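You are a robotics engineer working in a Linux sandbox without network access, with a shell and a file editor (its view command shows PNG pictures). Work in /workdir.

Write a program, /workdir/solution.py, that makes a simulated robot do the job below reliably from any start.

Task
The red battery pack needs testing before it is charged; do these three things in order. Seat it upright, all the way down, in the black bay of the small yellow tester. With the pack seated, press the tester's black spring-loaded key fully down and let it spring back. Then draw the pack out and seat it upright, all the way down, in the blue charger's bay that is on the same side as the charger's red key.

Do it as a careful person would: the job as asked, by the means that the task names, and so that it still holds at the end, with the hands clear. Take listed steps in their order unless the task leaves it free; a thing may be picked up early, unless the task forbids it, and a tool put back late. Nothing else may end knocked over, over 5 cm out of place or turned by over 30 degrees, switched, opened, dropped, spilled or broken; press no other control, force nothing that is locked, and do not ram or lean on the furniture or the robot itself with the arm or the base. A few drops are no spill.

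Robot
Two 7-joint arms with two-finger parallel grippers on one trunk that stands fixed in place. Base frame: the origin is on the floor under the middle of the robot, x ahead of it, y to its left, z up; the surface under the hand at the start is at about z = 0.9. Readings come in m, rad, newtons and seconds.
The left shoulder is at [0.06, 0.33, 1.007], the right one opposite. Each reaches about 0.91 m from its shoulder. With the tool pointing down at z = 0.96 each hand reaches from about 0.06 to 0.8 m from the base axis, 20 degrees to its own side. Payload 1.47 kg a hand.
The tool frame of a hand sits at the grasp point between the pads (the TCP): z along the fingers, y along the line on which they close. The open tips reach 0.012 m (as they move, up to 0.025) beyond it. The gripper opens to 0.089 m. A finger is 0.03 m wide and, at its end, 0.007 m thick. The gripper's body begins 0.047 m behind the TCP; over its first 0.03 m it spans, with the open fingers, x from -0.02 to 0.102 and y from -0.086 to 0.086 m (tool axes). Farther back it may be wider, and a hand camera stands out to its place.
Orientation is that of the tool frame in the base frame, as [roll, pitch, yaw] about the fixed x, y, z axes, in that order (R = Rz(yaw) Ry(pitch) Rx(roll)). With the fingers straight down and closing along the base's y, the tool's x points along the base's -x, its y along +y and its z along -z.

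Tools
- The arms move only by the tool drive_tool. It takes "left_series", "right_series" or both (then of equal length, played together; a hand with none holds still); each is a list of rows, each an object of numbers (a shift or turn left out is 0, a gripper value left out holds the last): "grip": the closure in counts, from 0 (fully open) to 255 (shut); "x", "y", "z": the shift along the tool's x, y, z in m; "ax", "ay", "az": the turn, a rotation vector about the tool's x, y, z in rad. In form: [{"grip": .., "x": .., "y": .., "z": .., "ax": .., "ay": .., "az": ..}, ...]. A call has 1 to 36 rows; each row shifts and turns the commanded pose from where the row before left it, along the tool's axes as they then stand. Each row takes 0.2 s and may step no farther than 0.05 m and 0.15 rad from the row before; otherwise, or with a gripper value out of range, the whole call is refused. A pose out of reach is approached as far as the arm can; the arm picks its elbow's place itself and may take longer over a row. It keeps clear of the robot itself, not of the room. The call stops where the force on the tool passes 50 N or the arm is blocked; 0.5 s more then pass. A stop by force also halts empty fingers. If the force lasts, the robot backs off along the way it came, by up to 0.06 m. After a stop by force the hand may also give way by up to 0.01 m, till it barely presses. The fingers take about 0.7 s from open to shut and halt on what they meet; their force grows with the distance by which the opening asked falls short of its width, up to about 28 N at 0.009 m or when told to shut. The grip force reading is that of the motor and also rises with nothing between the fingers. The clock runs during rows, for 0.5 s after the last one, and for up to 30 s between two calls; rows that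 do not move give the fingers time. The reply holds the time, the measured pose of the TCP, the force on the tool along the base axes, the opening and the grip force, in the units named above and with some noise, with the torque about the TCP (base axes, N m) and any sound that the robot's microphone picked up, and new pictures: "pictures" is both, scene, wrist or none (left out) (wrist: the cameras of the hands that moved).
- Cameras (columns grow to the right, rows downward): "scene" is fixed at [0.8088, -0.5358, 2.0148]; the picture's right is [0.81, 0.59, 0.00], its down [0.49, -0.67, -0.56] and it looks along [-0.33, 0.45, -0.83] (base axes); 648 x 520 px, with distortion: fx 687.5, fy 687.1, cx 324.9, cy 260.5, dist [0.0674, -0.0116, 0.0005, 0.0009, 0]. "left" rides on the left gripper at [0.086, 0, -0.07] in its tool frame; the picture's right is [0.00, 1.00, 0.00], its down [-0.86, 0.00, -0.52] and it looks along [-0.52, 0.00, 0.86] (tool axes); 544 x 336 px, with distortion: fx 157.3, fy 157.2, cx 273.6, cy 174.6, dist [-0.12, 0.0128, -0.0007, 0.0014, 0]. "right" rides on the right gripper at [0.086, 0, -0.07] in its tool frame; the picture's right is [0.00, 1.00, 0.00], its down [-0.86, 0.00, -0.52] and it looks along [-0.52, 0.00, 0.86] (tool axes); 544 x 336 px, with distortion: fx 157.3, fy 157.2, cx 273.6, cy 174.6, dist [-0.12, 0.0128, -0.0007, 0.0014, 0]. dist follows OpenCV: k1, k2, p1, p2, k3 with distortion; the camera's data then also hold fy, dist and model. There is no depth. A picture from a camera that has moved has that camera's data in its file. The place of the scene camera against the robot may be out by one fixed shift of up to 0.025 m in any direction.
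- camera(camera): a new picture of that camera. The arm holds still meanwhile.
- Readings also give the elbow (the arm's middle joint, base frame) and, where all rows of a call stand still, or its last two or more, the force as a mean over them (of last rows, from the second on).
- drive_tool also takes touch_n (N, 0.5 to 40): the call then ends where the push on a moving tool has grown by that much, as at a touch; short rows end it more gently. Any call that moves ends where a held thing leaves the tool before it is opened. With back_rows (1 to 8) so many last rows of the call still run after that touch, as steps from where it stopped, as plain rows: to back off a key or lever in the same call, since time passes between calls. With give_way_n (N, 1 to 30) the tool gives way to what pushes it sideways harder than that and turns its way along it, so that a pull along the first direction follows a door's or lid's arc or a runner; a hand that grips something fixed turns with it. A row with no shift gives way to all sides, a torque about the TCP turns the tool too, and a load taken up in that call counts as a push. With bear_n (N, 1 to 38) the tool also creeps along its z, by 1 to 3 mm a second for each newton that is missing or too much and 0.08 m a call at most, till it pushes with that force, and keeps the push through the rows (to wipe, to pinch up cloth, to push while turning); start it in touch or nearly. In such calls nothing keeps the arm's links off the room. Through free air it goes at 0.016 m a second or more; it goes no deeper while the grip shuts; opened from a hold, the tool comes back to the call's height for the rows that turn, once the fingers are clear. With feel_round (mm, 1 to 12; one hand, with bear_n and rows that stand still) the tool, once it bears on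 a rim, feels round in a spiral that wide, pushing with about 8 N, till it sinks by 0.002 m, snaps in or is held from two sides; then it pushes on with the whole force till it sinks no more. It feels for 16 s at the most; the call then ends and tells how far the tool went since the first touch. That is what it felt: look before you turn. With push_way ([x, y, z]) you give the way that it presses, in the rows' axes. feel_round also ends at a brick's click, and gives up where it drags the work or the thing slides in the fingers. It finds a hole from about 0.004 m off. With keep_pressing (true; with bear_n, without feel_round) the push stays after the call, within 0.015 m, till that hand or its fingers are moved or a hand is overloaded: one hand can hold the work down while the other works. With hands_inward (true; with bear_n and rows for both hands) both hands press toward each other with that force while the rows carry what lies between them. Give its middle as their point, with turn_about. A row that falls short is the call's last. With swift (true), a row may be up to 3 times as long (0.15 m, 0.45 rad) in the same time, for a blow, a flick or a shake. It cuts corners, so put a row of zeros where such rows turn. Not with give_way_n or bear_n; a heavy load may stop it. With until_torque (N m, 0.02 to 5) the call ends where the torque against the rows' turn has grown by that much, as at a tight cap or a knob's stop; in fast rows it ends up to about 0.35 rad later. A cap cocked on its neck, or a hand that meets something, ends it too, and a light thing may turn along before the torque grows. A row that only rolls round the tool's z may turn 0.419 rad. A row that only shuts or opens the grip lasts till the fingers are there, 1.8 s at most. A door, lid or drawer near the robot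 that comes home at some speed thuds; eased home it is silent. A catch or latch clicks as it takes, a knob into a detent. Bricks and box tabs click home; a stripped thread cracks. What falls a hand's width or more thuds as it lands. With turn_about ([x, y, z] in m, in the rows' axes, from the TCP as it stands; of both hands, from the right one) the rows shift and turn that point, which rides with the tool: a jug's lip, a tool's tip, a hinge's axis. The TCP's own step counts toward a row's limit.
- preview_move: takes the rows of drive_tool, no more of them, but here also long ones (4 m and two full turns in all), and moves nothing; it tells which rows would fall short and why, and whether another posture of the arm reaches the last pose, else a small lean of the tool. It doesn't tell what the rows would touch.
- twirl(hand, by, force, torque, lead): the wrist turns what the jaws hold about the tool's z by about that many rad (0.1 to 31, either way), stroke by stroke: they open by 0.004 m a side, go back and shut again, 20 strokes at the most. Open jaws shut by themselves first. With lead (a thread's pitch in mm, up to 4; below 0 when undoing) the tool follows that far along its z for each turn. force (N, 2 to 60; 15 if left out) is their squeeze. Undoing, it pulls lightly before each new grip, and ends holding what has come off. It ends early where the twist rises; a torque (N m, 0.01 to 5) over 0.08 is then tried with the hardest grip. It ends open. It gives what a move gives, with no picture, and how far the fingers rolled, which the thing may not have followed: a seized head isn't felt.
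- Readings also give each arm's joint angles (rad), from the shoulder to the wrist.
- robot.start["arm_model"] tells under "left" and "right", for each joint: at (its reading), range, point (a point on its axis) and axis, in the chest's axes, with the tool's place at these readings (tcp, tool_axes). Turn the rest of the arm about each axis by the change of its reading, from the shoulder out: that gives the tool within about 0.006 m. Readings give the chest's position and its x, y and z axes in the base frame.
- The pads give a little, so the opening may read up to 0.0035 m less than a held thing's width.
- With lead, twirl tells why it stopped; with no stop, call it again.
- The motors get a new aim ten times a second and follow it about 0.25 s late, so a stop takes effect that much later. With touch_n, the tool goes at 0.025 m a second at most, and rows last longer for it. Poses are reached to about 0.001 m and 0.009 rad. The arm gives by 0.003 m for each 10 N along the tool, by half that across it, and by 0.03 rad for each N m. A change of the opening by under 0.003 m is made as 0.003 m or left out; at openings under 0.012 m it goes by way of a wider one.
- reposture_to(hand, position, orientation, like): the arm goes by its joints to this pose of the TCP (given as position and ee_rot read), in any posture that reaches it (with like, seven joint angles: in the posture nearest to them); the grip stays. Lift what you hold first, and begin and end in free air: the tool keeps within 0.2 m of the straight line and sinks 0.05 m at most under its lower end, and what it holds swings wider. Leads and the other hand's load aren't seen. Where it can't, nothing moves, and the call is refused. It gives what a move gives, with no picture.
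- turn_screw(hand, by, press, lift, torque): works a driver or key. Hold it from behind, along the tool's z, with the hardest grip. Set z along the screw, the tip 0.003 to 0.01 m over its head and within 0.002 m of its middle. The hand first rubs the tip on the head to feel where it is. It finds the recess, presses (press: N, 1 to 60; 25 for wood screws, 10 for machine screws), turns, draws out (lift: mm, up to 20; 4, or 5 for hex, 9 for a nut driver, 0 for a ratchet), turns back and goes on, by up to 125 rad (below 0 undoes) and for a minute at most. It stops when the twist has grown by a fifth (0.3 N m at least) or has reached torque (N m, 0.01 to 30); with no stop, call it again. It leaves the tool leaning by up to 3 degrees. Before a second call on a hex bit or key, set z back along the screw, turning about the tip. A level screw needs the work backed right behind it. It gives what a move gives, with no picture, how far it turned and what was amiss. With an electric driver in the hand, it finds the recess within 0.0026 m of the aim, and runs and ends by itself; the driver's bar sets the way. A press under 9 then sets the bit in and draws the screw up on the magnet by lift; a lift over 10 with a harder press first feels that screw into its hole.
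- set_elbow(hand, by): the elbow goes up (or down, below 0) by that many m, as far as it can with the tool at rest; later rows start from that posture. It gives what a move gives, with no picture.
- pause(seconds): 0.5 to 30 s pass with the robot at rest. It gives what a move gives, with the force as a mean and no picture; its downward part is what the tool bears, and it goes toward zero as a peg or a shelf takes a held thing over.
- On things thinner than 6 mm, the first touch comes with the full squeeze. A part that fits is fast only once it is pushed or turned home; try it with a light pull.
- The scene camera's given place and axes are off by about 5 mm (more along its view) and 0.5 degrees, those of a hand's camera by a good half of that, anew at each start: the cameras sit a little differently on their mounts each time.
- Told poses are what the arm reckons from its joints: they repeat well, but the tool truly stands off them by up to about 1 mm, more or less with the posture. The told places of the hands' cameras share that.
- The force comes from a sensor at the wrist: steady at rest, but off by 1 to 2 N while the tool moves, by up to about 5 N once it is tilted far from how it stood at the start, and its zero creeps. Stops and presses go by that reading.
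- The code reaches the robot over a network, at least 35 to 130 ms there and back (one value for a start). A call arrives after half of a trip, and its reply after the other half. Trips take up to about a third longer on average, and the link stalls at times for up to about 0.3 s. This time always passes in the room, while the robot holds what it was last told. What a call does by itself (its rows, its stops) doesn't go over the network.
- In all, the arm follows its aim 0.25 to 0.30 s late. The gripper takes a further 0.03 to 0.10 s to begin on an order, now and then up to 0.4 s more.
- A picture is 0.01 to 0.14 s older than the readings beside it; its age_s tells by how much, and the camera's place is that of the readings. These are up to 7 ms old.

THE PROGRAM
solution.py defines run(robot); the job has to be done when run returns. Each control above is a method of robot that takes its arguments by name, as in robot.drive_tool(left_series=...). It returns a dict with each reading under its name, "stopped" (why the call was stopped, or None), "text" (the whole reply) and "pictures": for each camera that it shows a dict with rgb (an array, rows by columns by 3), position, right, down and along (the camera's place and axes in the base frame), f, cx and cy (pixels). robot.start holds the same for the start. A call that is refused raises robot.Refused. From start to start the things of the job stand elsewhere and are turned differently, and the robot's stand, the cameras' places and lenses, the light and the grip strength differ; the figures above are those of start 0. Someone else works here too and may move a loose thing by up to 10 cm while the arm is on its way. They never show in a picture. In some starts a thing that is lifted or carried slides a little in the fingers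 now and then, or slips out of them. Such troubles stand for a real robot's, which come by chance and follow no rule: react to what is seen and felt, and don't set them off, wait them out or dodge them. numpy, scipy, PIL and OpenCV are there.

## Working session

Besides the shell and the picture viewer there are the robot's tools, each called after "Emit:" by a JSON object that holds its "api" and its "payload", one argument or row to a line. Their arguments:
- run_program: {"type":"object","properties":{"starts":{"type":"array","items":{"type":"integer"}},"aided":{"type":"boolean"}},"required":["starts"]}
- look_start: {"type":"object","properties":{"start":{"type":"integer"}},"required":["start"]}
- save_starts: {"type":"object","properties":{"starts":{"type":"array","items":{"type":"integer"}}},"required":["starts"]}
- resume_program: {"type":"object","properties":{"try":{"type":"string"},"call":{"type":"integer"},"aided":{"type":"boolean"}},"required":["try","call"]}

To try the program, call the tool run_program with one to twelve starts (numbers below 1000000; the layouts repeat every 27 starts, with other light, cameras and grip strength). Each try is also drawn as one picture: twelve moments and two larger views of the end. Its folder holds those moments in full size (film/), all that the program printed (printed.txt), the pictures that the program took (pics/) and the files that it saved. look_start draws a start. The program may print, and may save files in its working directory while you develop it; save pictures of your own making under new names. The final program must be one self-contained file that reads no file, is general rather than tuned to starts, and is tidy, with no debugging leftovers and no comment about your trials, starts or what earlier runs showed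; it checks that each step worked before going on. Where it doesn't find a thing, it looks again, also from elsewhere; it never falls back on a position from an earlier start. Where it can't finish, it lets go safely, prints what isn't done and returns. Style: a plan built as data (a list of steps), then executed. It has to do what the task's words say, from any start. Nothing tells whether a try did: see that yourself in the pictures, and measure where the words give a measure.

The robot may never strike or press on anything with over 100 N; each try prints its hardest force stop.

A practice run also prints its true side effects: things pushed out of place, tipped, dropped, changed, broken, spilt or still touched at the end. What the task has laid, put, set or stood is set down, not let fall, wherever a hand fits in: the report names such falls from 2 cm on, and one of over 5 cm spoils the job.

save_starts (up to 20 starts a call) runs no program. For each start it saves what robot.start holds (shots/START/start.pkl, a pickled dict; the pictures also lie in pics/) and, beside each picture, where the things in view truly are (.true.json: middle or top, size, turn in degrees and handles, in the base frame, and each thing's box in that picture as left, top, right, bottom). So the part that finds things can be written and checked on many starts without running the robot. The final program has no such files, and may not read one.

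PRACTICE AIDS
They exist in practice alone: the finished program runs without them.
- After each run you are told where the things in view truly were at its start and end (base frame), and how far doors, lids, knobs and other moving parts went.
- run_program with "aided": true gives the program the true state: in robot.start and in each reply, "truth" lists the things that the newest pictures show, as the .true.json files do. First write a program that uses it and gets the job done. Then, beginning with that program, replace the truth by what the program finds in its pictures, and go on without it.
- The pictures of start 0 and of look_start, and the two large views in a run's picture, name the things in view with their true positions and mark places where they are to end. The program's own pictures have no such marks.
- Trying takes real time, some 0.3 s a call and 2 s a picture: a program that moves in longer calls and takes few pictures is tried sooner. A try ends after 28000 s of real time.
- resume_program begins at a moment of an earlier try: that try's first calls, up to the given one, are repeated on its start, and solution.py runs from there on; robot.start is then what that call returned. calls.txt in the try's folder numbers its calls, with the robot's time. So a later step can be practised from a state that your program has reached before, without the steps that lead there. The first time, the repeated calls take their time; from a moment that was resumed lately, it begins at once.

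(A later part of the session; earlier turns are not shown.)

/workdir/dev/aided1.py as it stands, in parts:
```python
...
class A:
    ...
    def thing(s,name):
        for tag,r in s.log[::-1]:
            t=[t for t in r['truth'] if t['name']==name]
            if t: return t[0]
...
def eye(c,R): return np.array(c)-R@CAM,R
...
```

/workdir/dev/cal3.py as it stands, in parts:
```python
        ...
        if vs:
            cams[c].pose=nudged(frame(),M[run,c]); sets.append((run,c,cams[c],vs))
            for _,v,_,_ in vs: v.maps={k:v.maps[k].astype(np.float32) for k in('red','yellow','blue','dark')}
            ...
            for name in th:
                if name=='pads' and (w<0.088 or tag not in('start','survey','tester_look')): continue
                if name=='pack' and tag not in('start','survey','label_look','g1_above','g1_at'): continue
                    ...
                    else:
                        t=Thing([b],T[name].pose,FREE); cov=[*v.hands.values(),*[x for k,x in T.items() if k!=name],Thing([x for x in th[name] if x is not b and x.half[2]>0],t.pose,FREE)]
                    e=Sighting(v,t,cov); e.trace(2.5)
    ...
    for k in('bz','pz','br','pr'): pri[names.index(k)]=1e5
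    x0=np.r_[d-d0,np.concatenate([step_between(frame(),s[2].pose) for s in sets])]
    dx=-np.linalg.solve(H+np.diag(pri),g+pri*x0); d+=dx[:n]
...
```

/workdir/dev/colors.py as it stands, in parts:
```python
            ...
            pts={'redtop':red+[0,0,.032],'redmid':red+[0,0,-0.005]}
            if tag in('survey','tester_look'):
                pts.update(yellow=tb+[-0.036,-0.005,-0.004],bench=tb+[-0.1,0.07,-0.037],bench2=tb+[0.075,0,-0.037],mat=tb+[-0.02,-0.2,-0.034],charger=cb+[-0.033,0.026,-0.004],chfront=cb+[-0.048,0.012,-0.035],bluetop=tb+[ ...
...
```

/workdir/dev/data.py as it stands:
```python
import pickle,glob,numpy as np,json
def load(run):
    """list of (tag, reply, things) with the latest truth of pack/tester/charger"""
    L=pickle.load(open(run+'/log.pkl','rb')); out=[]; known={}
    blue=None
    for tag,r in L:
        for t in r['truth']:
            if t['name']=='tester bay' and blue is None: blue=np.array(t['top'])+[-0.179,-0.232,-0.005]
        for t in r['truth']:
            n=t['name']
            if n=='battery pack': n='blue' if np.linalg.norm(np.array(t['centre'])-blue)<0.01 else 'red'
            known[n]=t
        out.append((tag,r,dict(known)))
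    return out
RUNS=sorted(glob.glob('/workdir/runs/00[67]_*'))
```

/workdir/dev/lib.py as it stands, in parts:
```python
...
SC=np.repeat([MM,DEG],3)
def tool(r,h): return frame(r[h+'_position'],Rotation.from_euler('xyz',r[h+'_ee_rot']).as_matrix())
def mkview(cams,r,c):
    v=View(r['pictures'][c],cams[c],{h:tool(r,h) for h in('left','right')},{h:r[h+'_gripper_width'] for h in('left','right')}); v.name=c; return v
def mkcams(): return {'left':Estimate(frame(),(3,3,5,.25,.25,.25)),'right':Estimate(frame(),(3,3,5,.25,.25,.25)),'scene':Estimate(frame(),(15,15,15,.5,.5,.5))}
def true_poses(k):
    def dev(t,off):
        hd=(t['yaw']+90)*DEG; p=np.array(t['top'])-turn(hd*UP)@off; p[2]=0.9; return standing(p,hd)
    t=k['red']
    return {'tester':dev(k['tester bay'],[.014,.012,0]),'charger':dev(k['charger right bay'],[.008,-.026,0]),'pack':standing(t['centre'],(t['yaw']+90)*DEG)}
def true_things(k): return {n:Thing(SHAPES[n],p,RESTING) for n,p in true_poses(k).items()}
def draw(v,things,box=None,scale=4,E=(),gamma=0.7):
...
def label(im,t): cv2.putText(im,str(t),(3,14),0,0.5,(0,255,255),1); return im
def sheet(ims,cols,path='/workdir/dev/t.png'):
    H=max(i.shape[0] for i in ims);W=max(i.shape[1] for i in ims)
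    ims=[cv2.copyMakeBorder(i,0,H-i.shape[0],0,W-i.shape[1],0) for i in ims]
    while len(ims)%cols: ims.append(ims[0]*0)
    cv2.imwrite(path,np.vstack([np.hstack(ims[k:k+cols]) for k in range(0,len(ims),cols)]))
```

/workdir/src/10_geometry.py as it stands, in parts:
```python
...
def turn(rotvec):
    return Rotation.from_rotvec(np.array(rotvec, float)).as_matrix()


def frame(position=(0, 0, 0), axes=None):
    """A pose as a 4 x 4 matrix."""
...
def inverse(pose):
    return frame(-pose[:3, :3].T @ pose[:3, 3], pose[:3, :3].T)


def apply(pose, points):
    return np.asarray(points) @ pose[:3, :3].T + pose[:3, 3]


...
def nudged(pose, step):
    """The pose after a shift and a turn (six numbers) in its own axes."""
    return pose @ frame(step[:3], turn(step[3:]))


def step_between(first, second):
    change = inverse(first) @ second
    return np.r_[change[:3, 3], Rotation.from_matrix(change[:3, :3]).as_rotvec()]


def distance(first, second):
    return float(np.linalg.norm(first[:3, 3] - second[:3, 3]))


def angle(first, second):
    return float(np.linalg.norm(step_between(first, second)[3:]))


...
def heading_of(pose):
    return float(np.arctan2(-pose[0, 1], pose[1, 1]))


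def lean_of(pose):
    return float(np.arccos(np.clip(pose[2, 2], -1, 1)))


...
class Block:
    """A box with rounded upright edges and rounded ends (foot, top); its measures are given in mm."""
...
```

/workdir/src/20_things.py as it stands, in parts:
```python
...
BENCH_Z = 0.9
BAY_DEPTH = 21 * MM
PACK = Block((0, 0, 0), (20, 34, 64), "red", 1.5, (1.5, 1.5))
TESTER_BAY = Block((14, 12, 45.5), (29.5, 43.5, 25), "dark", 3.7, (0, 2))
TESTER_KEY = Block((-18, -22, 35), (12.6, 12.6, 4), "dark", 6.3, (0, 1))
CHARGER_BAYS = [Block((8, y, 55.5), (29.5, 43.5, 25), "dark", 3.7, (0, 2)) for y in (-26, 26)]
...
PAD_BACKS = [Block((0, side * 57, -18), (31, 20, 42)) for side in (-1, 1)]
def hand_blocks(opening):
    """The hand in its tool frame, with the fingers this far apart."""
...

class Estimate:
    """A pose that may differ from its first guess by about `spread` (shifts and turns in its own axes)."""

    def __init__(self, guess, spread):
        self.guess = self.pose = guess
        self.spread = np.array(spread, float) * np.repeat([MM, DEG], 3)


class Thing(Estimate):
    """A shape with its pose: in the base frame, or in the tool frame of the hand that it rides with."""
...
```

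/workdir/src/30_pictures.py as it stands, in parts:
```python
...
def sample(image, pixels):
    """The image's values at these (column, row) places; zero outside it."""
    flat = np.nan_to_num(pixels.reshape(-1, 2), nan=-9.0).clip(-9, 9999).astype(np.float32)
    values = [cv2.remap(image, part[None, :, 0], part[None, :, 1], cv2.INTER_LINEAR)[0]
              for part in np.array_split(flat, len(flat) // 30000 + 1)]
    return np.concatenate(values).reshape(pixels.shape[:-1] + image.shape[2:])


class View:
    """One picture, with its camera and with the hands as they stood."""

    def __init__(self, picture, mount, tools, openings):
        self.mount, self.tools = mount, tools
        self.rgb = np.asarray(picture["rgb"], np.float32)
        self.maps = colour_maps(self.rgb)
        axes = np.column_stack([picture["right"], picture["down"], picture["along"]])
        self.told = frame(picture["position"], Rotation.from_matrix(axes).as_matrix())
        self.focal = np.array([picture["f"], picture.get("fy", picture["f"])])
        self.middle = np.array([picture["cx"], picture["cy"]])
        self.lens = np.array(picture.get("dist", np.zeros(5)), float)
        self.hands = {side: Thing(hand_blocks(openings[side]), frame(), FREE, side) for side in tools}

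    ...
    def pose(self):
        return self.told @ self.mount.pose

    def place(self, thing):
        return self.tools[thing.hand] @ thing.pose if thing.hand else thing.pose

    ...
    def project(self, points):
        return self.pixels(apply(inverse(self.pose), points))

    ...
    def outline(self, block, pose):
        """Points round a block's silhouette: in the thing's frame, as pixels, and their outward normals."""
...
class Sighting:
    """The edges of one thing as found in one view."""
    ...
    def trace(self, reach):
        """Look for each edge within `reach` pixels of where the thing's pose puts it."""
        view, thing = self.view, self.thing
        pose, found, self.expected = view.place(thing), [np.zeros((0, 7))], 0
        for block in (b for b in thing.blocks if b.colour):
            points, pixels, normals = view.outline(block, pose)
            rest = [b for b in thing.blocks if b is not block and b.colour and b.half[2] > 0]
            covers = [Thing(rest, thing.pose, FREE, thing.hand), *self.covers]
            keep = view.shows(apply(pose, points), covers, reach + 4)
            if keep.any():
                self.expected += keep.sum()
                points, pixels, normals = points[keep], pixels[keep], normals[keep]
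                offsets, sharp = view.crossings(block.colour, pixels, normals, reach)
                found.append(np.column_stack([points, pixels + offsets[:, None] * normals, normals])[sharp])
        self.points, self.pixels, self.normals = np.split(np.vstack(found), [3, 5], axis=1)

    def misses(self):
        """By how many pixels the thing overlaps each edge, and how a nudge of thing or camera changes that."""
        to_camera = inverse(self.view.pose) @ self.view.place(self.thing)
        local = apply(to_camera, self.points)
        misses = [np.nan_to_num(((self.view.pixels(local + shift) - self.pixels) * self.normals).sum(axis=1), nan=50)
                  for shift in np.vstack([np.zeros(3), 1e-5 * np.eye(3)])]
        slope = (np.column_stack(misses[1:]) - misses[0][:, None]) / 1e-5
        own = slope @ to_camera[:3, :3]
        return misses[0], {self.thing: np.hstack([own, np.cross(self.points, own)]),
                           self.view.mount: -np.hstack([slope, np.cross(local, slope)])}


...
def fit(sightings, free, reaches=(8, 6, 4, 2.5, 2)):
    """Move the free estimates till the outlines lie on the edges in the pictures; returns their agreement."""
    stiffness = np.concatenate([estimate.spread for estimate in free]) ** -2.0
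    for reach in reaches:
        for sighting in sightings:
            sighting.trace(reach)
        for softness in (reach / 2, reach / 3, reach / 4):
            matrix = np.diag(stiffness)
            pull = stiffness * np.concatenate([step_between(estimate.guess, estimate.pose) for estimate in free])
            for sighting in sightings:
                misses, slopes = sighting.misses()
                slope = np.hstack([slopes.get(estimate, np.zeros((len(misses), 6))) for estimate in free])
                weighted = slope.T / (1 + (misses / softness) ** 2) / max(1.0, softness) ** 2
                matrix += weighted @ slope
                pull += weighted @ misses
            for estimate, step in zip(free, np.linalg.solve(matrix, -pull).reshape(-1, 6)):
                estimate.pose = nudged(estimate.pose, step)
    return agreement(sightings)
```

```bash
cd /workdir/dev && cat > t2.py <<'E'
from lib import *
M=pickle.load(open('mounts2.pkl','rb')); ims=[]
pads=[Block((-.28,s*48.5,-8),(30,7.7,37.7),'dark',1,(0,1)) for s in(-1,1)]
for run in sorted(glob.glob('/workdir/runs/007_*'))[:4]:
    cams=mkcams(); L=load(run)
    c='right'
    cams[c].pose=cams[c].guess=nudged(frame(),M[run,c]); cams[c].spread=np.array([5,5,5,.01,.01,.01])*SC
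    for tag,r,k in L[:2]:
        v=mkview(cams,r,c); t=Thing(pads,frame(),FREE,c); e=Sighting(v,t,[Thing(PAD_BACKS,frame(),FREE,c)]); fit([e],[cams[c]],(3,2,2))
        m=e.misses()[0]; im=draw(v,[t],(240,90),3,[])
        allp=np.vstack([v.outline(b,v.place(t))[1] for b in pads]); o=np.clip(allp.mean(0)-[120,45],0,999).astype(int)
        for q,n,x in zip(e.pixels,e.normals,m): cv2.line(im,tuple(((q+.5-o)*3).astype(int)),tuple(((q+.5-o-n*x*8)*3).astype(int)),(0,255,0),1)
        ims.append(label(im,f"{tag} {r[c+'_gripper_width']} {step_between(cams[c].guess,cams[c].pose)[:3]*1000}"))
sheet(ims,2)
E
python3 t2.py
```

```text
(no output)
```

View /workdir/dev/t.png

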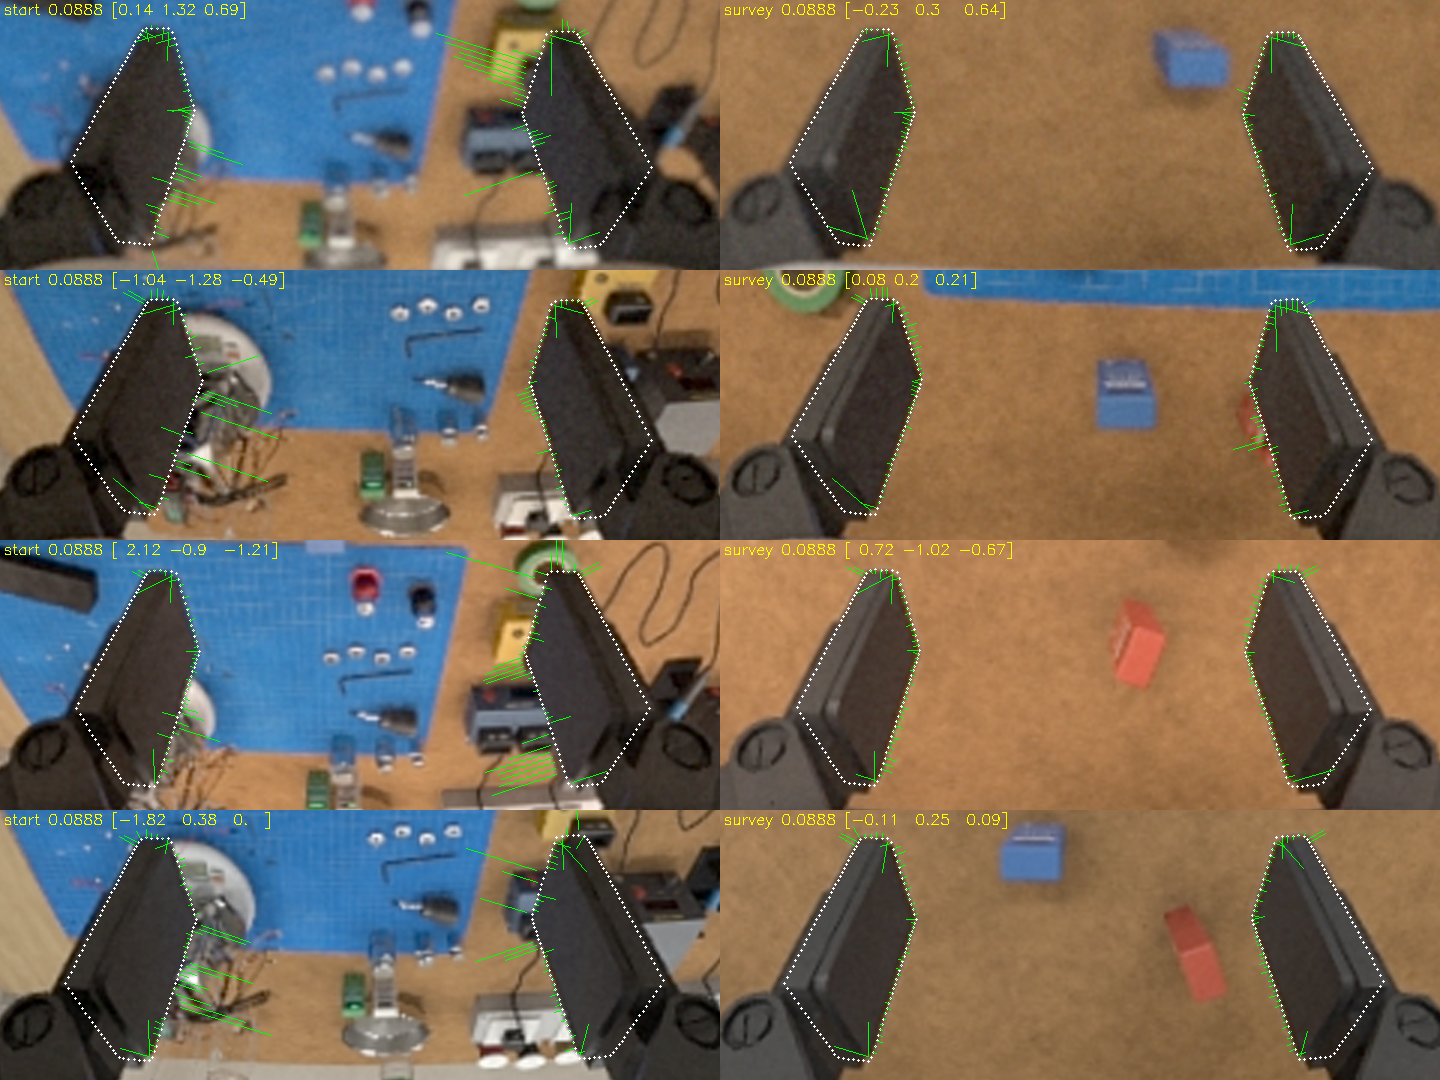

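```bash
cd /workdir/dev && cat > t3.py <<'E'
from lib import *
for run in sorted(glob.glob('/workdir/runs/007_*'))[1:4]:
    cams=mkcams(); ref=None
    for tag,r,k in load(run)[:14]:
        c='right'
        if c in (r.get('pictures') or {}):
            p=r['pictures'][c]; v=mkview(cams,r,c); rel=inverse(tool(r,c))@v.told
            if ref is None: ref=rel; print(rel[:3].round(4).tolist(), p['position'],p['right'],p.keys())
            print(tag,step_between(ref,rel)/SC,p['f'],p['cx'],p['cy'],p.get('age_s'))
E
python3 t3.py
```

```text
[[-0.0011, -0.8562, -0.5167, 0.0856], [1.0, -0.0006, -0.001, 0.0006], [0.0005, -0.5167, 0.8562, -0.0704]] [ 0.25 -0.21  1.3 ] [ 0.  1. -0.] dict_keys(['position', 'right', 'down', 'along', 'f', 'cx', 'cy', 'fy', 'dist', 'model', 'age_s', 'rgb'])
start [0. 0. 0. 0. 0. 0.] 157.3 273.6 174.6 0.045
survey [-1.25 -1.3  -0.53 -0.01  0.12  0.04] 157.3 273.6 174.6 0.023
tester_look [-1.25 -1.2  -0.42  0.01  0.08 -0.03] 157.3 273.6 174.6 0.015
tester_look [-1.31 -1.42 -0.27 -0.06  0.13  0.03] 157.3 273.6 174.6 0.043
label_look [-0.08 -1.11 -0.24 -0.12  0.   -0.05] 157.3 273.6 174.6 0.044
g1_above [-0.95 -0.27 -0.06 -0.02  0.04 -0.03] 157.3 273.6 174.6 0.038
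g1_at [-1.11  0.09 -0.21  0.05  0.04 -0.01] 157.3 273.6 174.6 0.025
g1_held [-1.2   0.08 -0.11  0.04  0.09  0.03] 157.3 273.6 174.6 0.04
s1_lift [-1.06 -0.23 -0.11  0.08  0.1   0.01] 157.3 273.6 174.6 0.024
s1_near [-1.06 -1.36 -0.17 -0.05  0.16  0.04] 157.3 273.6 174.6 0.037
s1_over [-1.14 -1.34 -0.32 -0.01  0.16  0.03] 157.3 273.6 174.6 0.02
[[0.0009, -0.8568, -0.5156, 0.0862], [1.0, 0.0001, 0.0016, -0.0007], [-0.0013, -0.5156, 0.8568, -0.07]] [ 0.26 -0.19  1.27] [0. 1. 0.] dict_keys(['position', 'right', 'down', 'along', 'f', 'cx', 'cy', 'fy', 'dist', 'model', 'age_s', 'rgb'])
start [0. 0. 0. 0. 0. 0.] 157.3 273.6 174.6 0.106
survey [ 1.39 -0.08 -0.34 -0.17 -0.12 -0.11] 157.3 273.6 174.6 0.112
tester_look [ 1.51 -0.08 -0.34 -0.18 -0.18 -0.07] 157.3 273.6 174.6 0.133
tester_look [ 1.31 -0.28 -0.51 -0.23 -0.2  -0.06] 157.3 273.6 174.6 0.125
label_look [ 0.7   0.64  0.22 -0.03 -0.13 -0.17] 157.3 273.6 174.6 0.117
g1_above [ 0.79  0.66 -0.31 -0.02 -0.16 -0.12] 157.3 273.6 174.6 0.111
g1_at [ 1.17  0.57 -0.02 -0.03 -0.25 -0.09] 157.3 273.6 174.6 0.113
g1_held [ 1.07  0.4  -0.05 -0.13 -0.21 -0.07] 157.3 273.6 174.6 0.111
s1_lift [ 0.79  0.72 -0.21 -0.03 -0.21 -0.06] 157.3 273.6 174.6 0.119
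s1_near [ 1.17 -0.13 -0.02 -0.2  -0.16 -0.08] 157.3 273.6 174.6 0.135
s1_over [ 1.48  0.01 -0.39 -0.17 -0.15 -0.04] 157.3 273.6 174.6 0.112
[[-0.0002, -0.855, -0.5186, 0.0865], [1.0, -0.001, 0.0011, 0.0006], [-0.0015, -0.5186, 0.855, -0.07]] [ 0.28 -0.14  1.33] [-0.  1. -0.] dict_keys(['position', 'right', 'down', 'along', 'f', 'cx', 'cy', 'fy', 'dist', 'model', 'age_s', 'rgb'])
start [0. 0. 0. 0. 0. 0.] 157.3 273.6 174.6 0.091
survey [-1.56  0.39  0.02  0.14 -0.07 -0.03] 157.3 273.6 174.6 0.095
tester_look [-1.76  0.49 -0.02  0.16 -0.09 -0.07] 157.3 273.6 174.6 0.097
tester_look [-1.56  0.49  0.08  0.15 -0.11 -0.08] 157.3 273.6 174.6 0.068
label_look [-0.15  1.13  0.4   0.04 -0.17  0.  ] 157.3 273.6 174.6 0.083
g1_above [-0.55 -0.74 -0.2   0.11  0.   -0.07] 157.3 273.6 174.6 0.075
g1_at [-0.67 -0.81 -0.41  0.09  0.04 -0.01] 157.3 273.6 174.6 0.079
g1_held [-0.7  -0.71 -0.4   0.1   0.06  0.01] 157.3 273.6 174.6 0.071
s1_lift [-0.36 -0.53  0.02  0.1   0.08  0.01] 157.3 273.6 174.6 0.095
s1_near [-1.1   0.3  -0.24  0.22 -0.11  0.01] 157.3 273.6 174.6 0.089
s1_over [-1.6   0.38 -0.08  0.21 -0.12 -0.07] 157.3 273.6 174.6 0.07
```

```bash
cd /workdir && python3 - <<'E'
s=open('src/20_things.py').read()
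a=s.index('class Estimate:')
s=s[:a]+'''class Thing:
    """A shape or a camera. Its pose is in the base frame, or in the tool frame of the hand that it rides with,
    and may differ from the first guess by about `spread` (mm and degrees, in its own axes)."""

    def __init__(self, blocks, guess, spread=FREE, hand=None):
        self.blocks, self.hand = blocks, hand
        self.guess = self.pose = guess
        self.spread = np.array(spread, float) * np.repeat([MM, DEG], 3)
'''
s=s.replace('''BAY_DEPTH = 21 * MM
''','''BAY_DEPTH = 21 * MM
FREE = (100, 100, 100, 60, 60, 60)
RESTING = (100, 100, 0.7, 0.1, 0.1, 100)
''')
open('src/20_things.py','w').write(s)
s=open('src/30_pictures.py').read()
s=s.replace('''    def __init__(self, picture, mount, tools, openings):
        self.mount, self.tools = mount, tools''','''    def __init__(self, picture, camera, tools, openings):
        self.camera, self.tools = camera, tools''')
s=s.replace('''        axes = np.column_stack([picture["right"], picture["down"], picture["along"]])
        self.told = frame(picture["position"], Rotation.from_matrix(axes).as_matrix())
''','')
s=s.replace('''        self.hands = {side: Thing(hand_blocks(openings[side]), frame(), FREE, side) for side in tools}''','''        self.hands = [Thing(hand_blocks(openings[side]), frame(), hand=side) for side in tools]''')
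s=s.replace("return self.told @ self.mount.pose","return self.place(self.camera)").replace("self.view.mount:","self.view.camera:")
s=s.replace("Thing(rest, thing.pose, FREE, thing.hand)","Thing(rest, thing.pose, hand=thing.hand)")
s=s.replace('''class View:''','''def camera_of(picture, hand=None, tool=None):
    """The camera that took the picture, as a thing whose true place is still to be fitted."""
    axes = np.column_stack([picture["right"], picture["down"], picture["along"]])
    told = frame(picture["position"], Rotation.from_matrix(axes).as_matrix())
    if hand:
        return Thing([], inverse(tool) @ told, (3, 3, 5, 0.25, 0.25, 0.25), hand)
    return Thing([], told, (15, 15, 15, 0.5, 0.5, 0.5))


class View:''')
s=s.replace("Move the free estimates","Move the free things").replace("for estimate in free","for thing in free").replace("estimate.spread","thing.spread").replace("estimate.guess, estimate.pose","thing.guess, thing.pose").replace("slopes.get(estimate,","slopes.get(thing,").replace("for estimate, step in","for thing, step in").replace("estimate.pose = nudged(estimate.pose, step)","thing.pose = nudged(thing.pose, step)")
open('src/30_pictures.py','w').write(s)
s=open('dev/lib.py').read()
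a=s.index('def mkcams'); b=s.index('def true_poses')
s=s[:a]+"def mkcams(r): return {c:camera_of(r['pictures'][c],*((c,tool(r,c)) if c!='scene' else ())) for c in('left','right','scene')}\n"+s[b:]
open('dev/lib.py','w').write(s)
s=open('dev/cal3.py').read()
s=s.replace("cams=mkcams();","cams=mkcams(load(run)[0][1]);").replace("cams[c].pose=nudged(frame(),M[run,c])","cams[c].pose=nudged(cams[c].guess,M[run,c])").replace("step_between(frame(),s[2].pose)","step_between(s[2].guess,s[2].pose)").replace("*v.hands.values()","*v.hands").replace("('start','survey','tester_look')","('survey','tester_look')").replace("vs[:2]]","vs[1:3]]").replace("mounts2","mounts3")
open('dev/cal3.py','w').write(s)
E
cd dev; python3 cal3.py
```

```text
{'tx': 70.19, 'ty': 75.7, 'tz': 32.89, 'bx': 28.92, 'by': 44.39, 'br': 3.7, 'bz': 58.0, 'bb': 3.29, 'kd': 12.3, 'cx': 79.53, 'cy': 107.28, 'cz': 43.01, 'px': 18.97, 'py': 33.1, 'pz': 64.0, 'pr': 1.5, 'pe': 0.78, 'fx': 29.73, 'fx0': 0.38, 'fin': 44.22, 'fout': 52.31, 'ftip': 10.27}
{('tester', 0): (0.21, 9820), ('tester', 1): (0.46, 5594), ('charger', 0): (0.2, 11768), ('charger', 1): (0.41, 8209), ('charger', 2): (0.49, 7780), ('pack', 0): (0.37, 4085), ('tester', 2): (0.19, 1632), ('pads', 0): (0.21, 2006), ('pads', 1): (0.28, 1936)}
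[1.59 1.7  4.11 0.15 0.21 0.22] [-0.06  0.19 -0.23 -0.09  0.05 -0.05]
pads alone [0.16 0.09 0.16 0.11 0.11 0.11 0.1  0.1  0.1  0.12 0.11 0.09 0.08 0.09 0.11 0.1  0.09 0.1  0.08]
[[-0.1  -0.11  0.01  1.14 -0.08 -0.24 -0.02  0.24 -0.91 -0.05 -0.25 -0.11 -0.09  0.07  0.04 -0.1  -0.04  0.03 -0.01]
 [ 0.34  0.02  0.14 -0.98  0.12  0.44  0.06 -0.53  0.19  0.07 -0.06  0.26  0.06  0.52  0.15  0.01 -0.17  0.49  0.07]
 [ 0.68 -0.27  0.08 -0.82 -0.23  0.07 -0.08  0.28  1.06 -0.57  0.23 -0.03 -0.34  0.   -0.38  0.19 -0.08  0.14 -0.13]]
```

```bash
cd /workdir && python3 - <<'E'
s=open('src/20_things.py').read()
a=s.index('PACK = Block'); b=s.index('PAD_BACKS')
s=s[:a]+'''PACK = Block((0, 0, 0), (19, 33.2, 64), "red", 1.5, (1, 1))
TESTER_BAY = Block((14, 12, 45.5), (29, 44.4, 25), "dark", 3.7, (0, 3.2))
TESTER_KEY = Block((-18, -22, 35), (12.4, 12.4, 4), "dark", 6.2, (0, 1))
CHARGER_BAYS = [Block((8, y, 55.5), (29, 44.4, 25), "dark", 3.7, (0, 3.2)) for y in (-26, 26)]
SHAPES = {
    "pack": [PACK],
    "tester": [Block((0, 0, 33), (70.2, 75.7, 0), "yellow"), Block((0, 0, 16.5), (70, 76, 33)), TESTER_BAY, TESTER_KEY],
    "charger": [Block((0, 0, 43), (79.5, 107.3, 0), "blue"), Block((0, 0, 21.5), (80, 108, 43)), *CHARGER_BAYS],
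}

CAMERA_IN_TOOL = np.array([86, 0, -70]) * MM
OPEN_PADS = [Block((0.3, side * 48.3, -8.3), (29.8, 8, 37.4), "dark", 1, (0, 1)) for side in (-1, 1)]
'''+s[b:]
open('src/20_things.py','w').write(s)
open('src/40_search.py','w').write('''# ---------------------------------------------------------------- searching the bench

CELL = 5 * MM
GRID_CORNER = np.array([0.15, -0.55, BENCH_Z + CELL / 2])
GRID_SHAPE = (171, 221, 24)
GRID = (GRID_CORNER + CELL * np.stack(np.indices(GRID_SHAPE), axis=-1)).astype(np.float32)


def look_up(volume, points):
    cells = np.rint((points - GRID_CORNER) / CELL).astype(int)
    inside = ((cells >= 0) & (cells < GRID_SHAPE)).all(axis=-1)
    return volume[tuple(np.moveaxis(cells * inside[..., None], -1, 0))] * inside


def probes_of(blocks):
    """For each colour, points of the shape that show in it from any side above."""
    probes = {}
    for block in (b for b in blocks if b.colour):
        points = block.points(12 * MM, 3 * MM)
        for other in (b for b in blocks if b.colour not in (None, block.colour) and b.centre[2] > block.centre[2]):
            points = points[other.gap(points) > 5 * MM]
        probes[block.colour] = np.vstack([probes.get(block.colour, np.zeros((0, 3))), points])
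    return probes


def likely_poses(name, views, count=10):
    """Distinct poses in which the thing would have its colours in all the views, the best first."""
    probes = probes_of(SHAPES[name])
    tints = {colour: np.zeros(GRID_SHAPE, np.float32) for colour in probes}
    for view in views:
        pixels = view.project(GRID)
        for colour, tint in tints.items():
            tint += sample(view.maps[colour], pixels) / len(views)

    def likeness(places, axes):
        return np.prod([look_up(tints[colour], places[:, None] + points @ axes.T).mean(axis=1)
                        for colour, points in probes.items()], axis=0)

    headings = [turn(heading * DEG * UP) for heading in range(0, 360, 15)]
    if name == "pack":
        places = GRID.reshape(-1, 3)[np.argpartition(-tints["red"].ravel(), 2500)[:2500]]
        turns = headings[:12] + [axes @ turn(np.array(axis) * lean * DEG) for axis in ((1, 0, 0), (0, 1, 0))
                                 for lean in (90, 60, 30) for axes in headings[:12 if lean == 90 else 24]]
    else:
        places = GRID[:, :, 0].reshape(-1, 3) - CELL / 2 * UP
        places = places[np.argpartition(-likeness(places, np.eye(3)), 1000)[:1000]]
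        turns = headings
    scores = np.array([likeness(places, axes) for axes in turns])
    poses = []
    while len(poses) < count and scores.max() > 0.05:
        best_turn, best_place = np.unravel_index(scores.argmax(), scores.shape)
        poses.append(frame(places[best_place], turns[best_turn]))
        alike = [np.trace(axes.T @ turns[best_turn]) > 1 + 2 * np.cos(40 * DEG) for axes in turns]
        scores[np.ix_(alike, np.linalg.norm(places - places[best_place], axis=1) < 30 * MM)] = 0
    return poses


def aim_scene_camera(view, things):
    """Shift the scene camera so that the things, whose places are known, show in their colours."""
    shifts = np.array(list(itertools.product(np.arange(-40, 41, 3) * MM, repeat=2)))
    shifts = np.column_stack([shifts, np.zeros(len(shifts))])
    score = 0
    for thing in things:
        for colour, points in probes_of(thing.blocks).items():
            local = apply(inverse(view.camera.guess) @ view.place(thing), points)
            score += sample(view.maps[colour], view.pixels(local - shifts[:, None])).mean(axis=1)
    view.camera.pose = view.camera.guess @ frame(shifts[score.argmax()])
''')
E
cat > dev/t4.py <<'E'
from lib import *
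out={}
for run in RUNS:
    L=load(run); cams=mkcams(L[0][1]); t0=time.process_time()
    V={tag:{c:mkview(cams,r,c) for c in r['pictures']} for tag,r,k in L[:2]}; T=true_poses(L[1][2]); line=run[-7:]
    pads={c:Sighting(V['survey'][c],Thing(OPEN_PADS,frame(),hand=c),[Thing(PAD_BACKS,frame(),hand=c)]) for c in('left','right')}
    line+=' pads '+str(np.array([fit([pads[c]],[cams[c]],(14,10,6,3,2)) for c in pads]))
    views=[V['survey'][c] for c in('left','right')]+[V['start'][c] for c in('left','right')]
    found={}
    for name in('tester','charger','pack'):
        res=[]
        for p in likely_poses(name,views,10 if name=='pack' else 5):
            t=Thing(SHAPES[name],p,FREE if name=='pack' else RESTING)
            a=fit([Sighting(v,t,v.hands+list(found.values())) for v in views],[t],(5,4,3,2)); res.append((a,t))
        order=np.argsort([-a for a,t in res]); a,t=res[order[0]]; found[name]=t
        e=step_between(T[name],t.pose)/SC
        if name=='pack': e[:3]=(t.pose[:3,3]-T[name][:3,3])*1000; e[3:]=lean_of(t.pose)/DEG,0,((heading_of(t.pose)-heading_of(T[name]))/DEG+90)%180-90
        wrong=[b for b,x in res if distance(x.pose,t.pose)>0.02 or (name!='pack' and angle(x.pose,t.pose)>.3)]
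        line+=f'\n   {name} rank {order[0]} a {a:.2f} wrong {max(wrong,default=0):.2f} err {e.round(1)}'
    v=V['start']['scene']; aim_scene_camera(v,found.values())
    S=[Sighting(v,t,v.hands+[x for x in found.values() if x is not t]) for t in found.values()]
    a=fit(S,[cams['scene']],(4,3,2)); print(line,'scene',round(a,2),(step_between(cams['scene'].guess,cams['scene'].pose)/SC).round(1),round(time.process_time()-t0,1))
E
cd dev; OMP_NUM_THREADS=1 OPENBLAS_NUM_THREADS=1 python3 t4.py
```

```text
_start0 pads [0.92 0.95]
   tester rank 0 a 0.84 wrong 0.26 err [-0.5 -0.1 -0.9  0.  -0.   0.1]
   charger rank 0 a 0.83 wrong 0.32 err [ 0.   0.4 -1.2 -0.  -0.   0.3]
   pack rank 0 a 0.79 wrong 0.00 err [-0.7 -0.  -0.5  1.7  0.  -1.1] scene 0.87 [ 4.6  0.7  8.1 -0.1 -0.1 -0.2] 5.5
_start1 pads [0.94 0.95]
   tester rank 0 a 0.86 wrong 0.25 err [-0.8  0.2  0.1  0.  -0.  -0.1]
   charger rank 0 a 0.82 wrong 0.36 err [-0.3 -0.1  0.  -0.   0.  -0.2]
   pack rank 1 a 0.81 wrong 0.00 err [-0.7  0.8 -0.7  0.7  0.   3.3] scene 0.84 [ 3.2 14.2 -7.6 -0.2 -0.   0.3] 5.5
_start2 pads [0.95 0.95]
   tester rank 0 a 0.83 wrong 0.28 err [ 0.2  0.6 -0.5  0.  -0.  -0.4]
   charger rank 0 a 0.86 wrong 0.34 err [ 0.3  1.  -0.7  0.  -0.  -0. ]
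   pack rank 0 a 0.77 wrong 0.00 err [ 0.1 -0.6 -0.4  1.1  0.   1.1] scene 0.66 [ 1.8 19.1 -4.8  0.3  0.2 -0.1] 5.5
start14 pads [0.93 0.96]
   tester rank 0 a 0.79 wrong 0.27 err [ 0.3 -0.4 -1.6  0.  -0.  -0.4]
   charger rank 0 a 0.82 wrong 0.30 err [ 0.3 -0.7 -1.2  0.  -0.  -0.3]
   pack rank 4 a 0.87 wrong 0.59 err [-1.8  0.6  2.3  0.4  0.  -0.4] scene 0.91 [-1.2 14.3 26.7  0.4 -0.1  0.5] 5.3
start17 pads [0.95 0.94]
   tester rank 0 a 0.86 wrong 0.25 err [ 0.2 -0.5 -1.2 -0.  -0.   0.2]
   charger rank 0 a 0.79 wrong 0.19 err [ 0.6 -0.3 -0.3 -0.   0.  -0.2]
   pack rank 0 a 0.82 wrong 0.00 err [-1.2 -2.4 -1.6  0.7  0.  -4. ] scene 0.74 [ 5.7 -7.1  2.8 -0.8  0.  -0.3] 5.0
start18 pads [0.94 0.96]
   tester rank 0 a 0.74 wrong 0.30 err [ 1.7 -0.5  0.7 -0.   0.  -0.1]
   charger rank 0 a 0.64 wrong 0.26 err [ 2.7 -0.5 -0.1 -0.   0.  -0.8]
   pack rank 9 a 0.76 wrong 0.00 err [ 1.4 -0.9  0.6  1.5  0.   0.8] scene 0.82 [-8.1 -5.3  3.6  0.  -0.3 -0.1] 5.4
start19 pads [0.95 0.94]
   tester rank 0 a 0.77 wrong 0.24 err [ 0.4  0.4  0.7 -0.  -0.   0.1]
   charger rank 0 a 0.70 wrong 0.34 err [ 0.6  0.6  0.7 -0.   0.   0.1]
   pack rank 9 a 0.83 wrong 0.00 err [ 0.2 -0.4  0.2  1.9  0.   1.7] scene 0.82 [ 6.9 -4.5  3.4  0.1  0.3  0.3] 5.4
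start20 pads [0.96 0.96]
   tester rank 0 a 0.83 wrong 0.24 err [-0.  -0.5 -0.3  0.   0.  -0. ]
   charger rank 0 a 0.84 wrong 0.46 err [ 0.3 -0.5 -1.   0.   0.   0.2]
   pack rank 1 a 0.76 wrong 0.00 err [ 0.7  0.7  1.6  0.4  0.  -0.6] scene 0.67 [-11.8  15.2  -5.4   0.    0.5  -0.1] 5.2
start22 pads [0.93 0.94]
   tester rank 0 a 0.87 wrong 0.26 err [-0.5  1.3  0.3  0.   0.  -0. ]
   charger rank 0 a 0.82 wrong 0.26 err [-0.5  1.5 -0.   0.  -0.  -0.2]
   pack rank 7 a 0.78 wrong 0.00 err [-0.1  0.3  1.3  1.2  0.  -1.8] scene 0.81 [-10.   13.9   2.4   0.4  -0.3  -0. ] 5.4
start23 pads [0.95 0.94]
   tester rank 0 a 0.84 wrong 0.25 err [ 0.9  0.5 -0.1  0.   0.  -0. ]
   charger rank 0 a 0.79 wrong 0.24 err [ 2.1  1.1 -1.1 -0.   0.   0.1]
   pack rank 3 a 0.66 wrong 0.36 err [ 2.5  0.8  1.2  1.2  0.  -5.9] scene 0.72 [ 4.1 -6.3 22.4  0.4  0.1  0.2] 5.5
_start3 pads [0.93 0.95]
   tester rank 0 a 0.66 wrong 0.23 err [ 1.4  0.5  0.1  0.  -0.  -0.5]
   charger rank 0 a 0.65 wrong 0.24 err [ 2.3 -0.2  0.1 -0.   0.  -0.3]
   pack rank 4 a 0.75 wrong 0.00 err [ 1.9  1.5 -0.1  0.3  0.   1.1] scene 0.84 [-12.1   2.2   8.1   0.3   0.2   1. ] 5.3
_start4 pads [0.94 0.93]
   tester rank 0 a 0.81 wrong 0.25 err [-0.   0.   0.7 -0.   0.  -0.4]
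   charger rank 0 a 0.78 wrong 0.33 err [ 0.  -0.8  0.4 -0.   0.  -0.4]
   pack rank 1 a 0.76 wrong 0.63 err [-0.5  1.6  1.1  2.9  0.   4.7] scene 0.8 [-7.7 -3.6  3.8 -0.3  0.3  0.4] 5.0
_start6 pads [0.94 0.93]
   tester rank 0 a 0.83 wrong 0.25 err [-0.6  0.5 -1.2  0.  -0.  -0.3]
   charger rank 0 a 0.79 wrong 0.29 err [-0.1  0.9 -1.   0.  -0.  -0.2]
   pack rank 1 a 0.76 wrong 0.63 err [ 0.2 -0.9 -0.8  0.9  0.   1.5] scene 0.75 [11.8  2.3  9.9  0.3 -0.   0.2] 5.0
_start7 pads [0.95 0.93]
   tester rank 0 a 0.81 wrong 0.28 err [ 0.5 -0.3 -1.5  0.  -0.  -0.1]
   charger rank 0 a 0.74 wrong 0.42 err [ 1.6 -0.  -1.6  0.  -0.  -0. ]
   pack rank 7 a 0.76 wrong 0.44 err [-0.3 -1.1 -0.5  1.   0.  -0.9] scene 0.73 [ -7.1  10.6 -16.5   0.2  -0.1  -0.5] 5.4
_start9 pads [0.94 0.94]
   tester rank 0 a 0.76 wrong 0.26 err [ 0.2  0.2 -0.2  0.   0.  -0.1]
   charger rank 0 a 0.74 wrong 0.21 err [ 0.2 -0.4  0.2 -0.  -0.   0. ]
   pack rank 3 a 0.86 wrong 0.39 err [-1.4 -0.3 -1.9  1.6  0.   0.6] scene 0.77 [-5.6  9.9 -9.9 -0.3 -0.3 -0.4] 5.4
```

```bash
cd /workdir/dev && cat > t5.py <<'E'
from lib import *
def sights(views,t,things):
    return [Sighting(v,t,[h for h in v.hands if not(t.hand and h.hand==t.hand==v.camera.hand)]+[x for x in things if x is not t]) for v in views]
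def calibrate(L,more=()):
    cams=mkcams(L[0][1]); V={tag:{c:mkview(cams,r,c) for c in r['pictures']} for tag,r,k in L[:2]}
    pads={c:Sighting(V['survey'][c],Thing(OPEN_PADS,frame(),hand=c),[Thing(PAD_BACKS,frame(),hand=c)]) for c in('left','right')}
    for c in pads: fit([pads[c]],[cams[c]],(14,10,6,3,2))
    views=[V[t][c] for t in V for c in('left','right')]; T=true_things(L[1][2])
    views+=[mkview(cams,r,c) for tag,r,k in L if tag in more for c in r['pictures']]
    for t in T.values(): fit(sights(views,t,T.values()),[t],(4,3,2))
    aim_scene_camera(V['start']['scene'],T.values()); sv=[V[t]['scene'] for t in V]
    fit([s for t in T.values() for s in sights(sv,t,T.values())],[cams['scene']],(4,3,2))
    fit([*pads.values()]+[s for t in T.values() for s in sights(views+sv,t,T.values())],[*cams.values(),*T.values()],(3,2,2))
    return cams,T
if __name__=='__main__':
  rows={}
  for run in RUNS:
    L=load(run); cams,T=calibrate(L,sys.argv[1:]); tr=true_poses(L[1][2])
    for n in T: rows.setdefault('survey '+n,[]).append(step_between(tr[n],T[n].pose)/SC)
    for tag,r,k in L:
        for t0,n in(('label_look','pack'),('g1_above','pack'),('g1_at','pack'),('s1_near','tester'),('s1_over','tester'),('s1_up','tester'),('key_above','tester'),('s2_near','charger'),('s2_over','charger')):
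            if tag==t0:
                c=[c for c in r['pictures'] if c!='scene'][0]; v=mkview(cams,r,c); tt=true_things(k); p=tt[n].pose.copy()
                tt[n].pose=nudged(p,np.array([1,1,0,0,0,1])*SC)
                S=sights([v],tt[n],tt.values()); a=fit(S,[tt[n]],(5,3,2)); rows.setdefault(tag,[]).append(np.r_[step_between(p,tt[n].pose)/SC,a,S[0].expected])
  for k,v in rows.items():
    v=np.array(v); print(k.ljust(15),'mean',v.mean(0),'sd',v.std(0)[[0,1,2,5]],'max',np.abs(v).max(0)[[0,1,2,5]],'min',v.min(0)[6:])
E
export OMP_NUM_THREADS=1 OPENBLAS_NUM_THREADS=1; python3 t5.py > a.txt & python3 t5.py tester_look label_look > b.txt; wait; cat a.txt; echo; cat b.txt
```

```text
Traceback (most recent call last):
  File "/workdir/dev/t5.py", line 23, in <module>
    c=[c for c in r['pictures'] if c!='scene'][0]; v=mkview(cams,r,c); tt=true_things(k); p=tt[n].pose.copy()
      ~~~~~~~~~~~~~~~~~~~~~~~~~~~~~~~~~~~~~~~~^^^
IndexError: list index out of range
Traceback (most recent call last):
  File "/workdir/dev/t5.py", line 23, in <module>
    c=[c for c in r['pictures'] if c!='scene'][0]; v=mkview(cams,r,c); tt=true_things(k); p=tt[n].pose.copy()
      ~~~~~~~~~~~~~~~~~~~~~~~~~~~~~~~~~~~~~~~~^^^
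IndexError: list index out of range
```

```bash
cd /workdir/dev && sed -i "s/            if tag==t0:/            if tag==t0 and r['pictures']:/" t5.py; export OMP_NUM_THREADS=1 OPENBLAS_NUM_THREADS=1; python3 t5.py > a.txt & python3 t5.py tester_look label_look > b.txt; wait; cat a.txt; echo; cat b.txt
```

```text
survey tester   mean [-0.18 -0.08 -0.43  0.01 -0.02 -0.05] sd [0.4  0.46 0.29 0.14] max [0.8  0.75 0.76 0.23] min []
survey charger  mean [-0.13  0.03 -0.47  0.01 -0.   -0.04] sd [0.41 0.66 0.3  0.16] max [0.84 1.12 0.89 0.32] min []
survey pack     mean [-0.05 -0.11  0.04 -0.   -0.    0.34] sd [0.41 0.34 0.23 0.94] max [0.77 0.82 0.47 1.97] min []
label_look      mean [-0.22  0.02  0.1  -0.   -0.   -0.14  0.93 94.33] sd [0.36 0.37 0.28 0.55] max [0.88 0.87 0.45 1.38] min [ 0.85 90.  ]
g1_above        mean [-0.31  0.02 -0.1   0.    0.   -0.12  0.81 53.07] sd [0.22 0.54 0.08 0.9 ] max [0.76 1.12 0.29 1.69] min [ 0.6 51. ]
g1_at           mean [-0.51 -0.08  0.01 -0.    0.   -0.1   0.89 96.  ] sd [0.25 0.41 0.31 0.46] max [1.15 1.21 0.63 1.21] min [ 0.79 90.  ]
s1_near         mean [ -0.25  -0.09  -0.34   0.01  -0.01   0.03   0.86 156.73] sd [0.59 0.58 0.16 0.23] max [1.49 1.43 0.61 0.63] min [  0.8 150. ]
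s1_over         mean [ 0.08 -0.11 -0.04  0.    0.    0.19  0.82 71.07] sd [0.66 0.67 0.09 0.39] max [1.76 2.   0.28 1.14] min [ 0.68 67.  ]
s1_up           mean [  0.1    0.     0.08   0.     0.    -0.09   0.88 112.47] sd [0.44 0.53 0.15 0.19] max [1.09 1.38 0.35 0.36] min [  0.75 107.  ]
key_above       mean [-0.01  0.22 -0.06 -0.   -0.   -0.11  0.82 94.13] sd [0.31 0.47 0.07 0.18] max [0.64 1.18 0.17 0.51] min [ 0.72 89.  ]
s2_near         mean [ -0.35   0.17  -0.13   0.     0.     0.03   0.72 214.07] sd [0.44 0.61 0.34 0.2 ] max [1.15 1.27 0.9  0.39] min [  0.63 167.  ]
s2_over         mean [  0.04   0.31   0.14  -0.01   0.    -0.07   0.84 121.64] sd [0.34 0.59 0.28 0.24] max [0.92 1.12 0.53 0.39] min [ 0.64 79.  ]

survey tester   mean [-0.01 -0.05  0.06  0.04 -0.04 -0.09] sd [0.39 0.5  0.34 0.09] max [1.03 1.29 0.83 0.25] min []
survey charger  mean [-0.32  0.05 -0.09  0.   -0.   -0.02] sd [0.43 0.58 0.32 0.09] max [0.97 1.35 0.62 0.2 ] min []
survey pack     mean [-0.1   0.01  0.12 -0.01 -0.    0.11] sd [0.29 0.3  0.19 0.67] max [0.91 0.63 0.66 1.16] min []
label_look      mean [-0.18  0.04 -0.02 -0.   -0.   -0.09  0.94 94.33] sd [0.45 0.33 0.24 0.53] max [0.93 0.72 0.41 1.28] min [ 0.85 90.  ]
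g1_above        mean [-0.31  0.09 -0.12  0.    0.   -0.11  0.81 53.07] sd [0.22 0.51 0.09 0.91] max [0.78 0.96 0.32 1.65] min [ 0.6 51. ]
g1_at           mean [-0.53 -0.06 -0.13  0.    0.01 -0.05  0.89 96.2 ] sd [0.26 0.38 0.29 0.46] max [1.15 1.04 0.67 1.06] min [ 0.78 91.  ]
s1_near         mean [ -0.33   0.07  -0.42   0.01  -0.01   0.04   0.86 156.87] sd [0.56 0.59 0.16 0.24] max [1.49 1.25 0.7  0.51] min [  0.8 150. ]
s1_over         mean [ 0.02  0.02 -0.08  0.    0.    0.19  0.82 71.27] sd [0.63 0.62 0.1  0.33] max [1.54 1.53 0.34 0.67] min [ 0.69 67.  ]
s1_up           mean [  0.08   0.13  -0.     0.     0.    -0.06   0.88 113.27] sd [0.48 0.49 0.17 0.17] max [1.09 1.04 0.29 0.34] min [  0.78 106.  ]
key_above       mean [-0.05  0.33 -0.1  -0.   -0.   -0.1   0.82 94.33] sd [0.34 0.46 0.08 0.13] max [0.7  1.1  0.22 0.31] min [ 0.72 89.  ]
s2_near         mean [ -0.37   0.23  -0.15   0.     0.     0.07   0.72 214.21] sd [0.44 0.59 0.34 0.14] max [1.12 1.17 0.88 0.33] min [  0.64 167.  ]
s2_over         mean [  0.02   0.28   0.12  -0.01   0.    -0.03   0.84 121.29] sd [0.34 0.57 0.26 0.24] max [0.75 1.05 0.48 0.5 ] min [ 0.65 79.  ]
```

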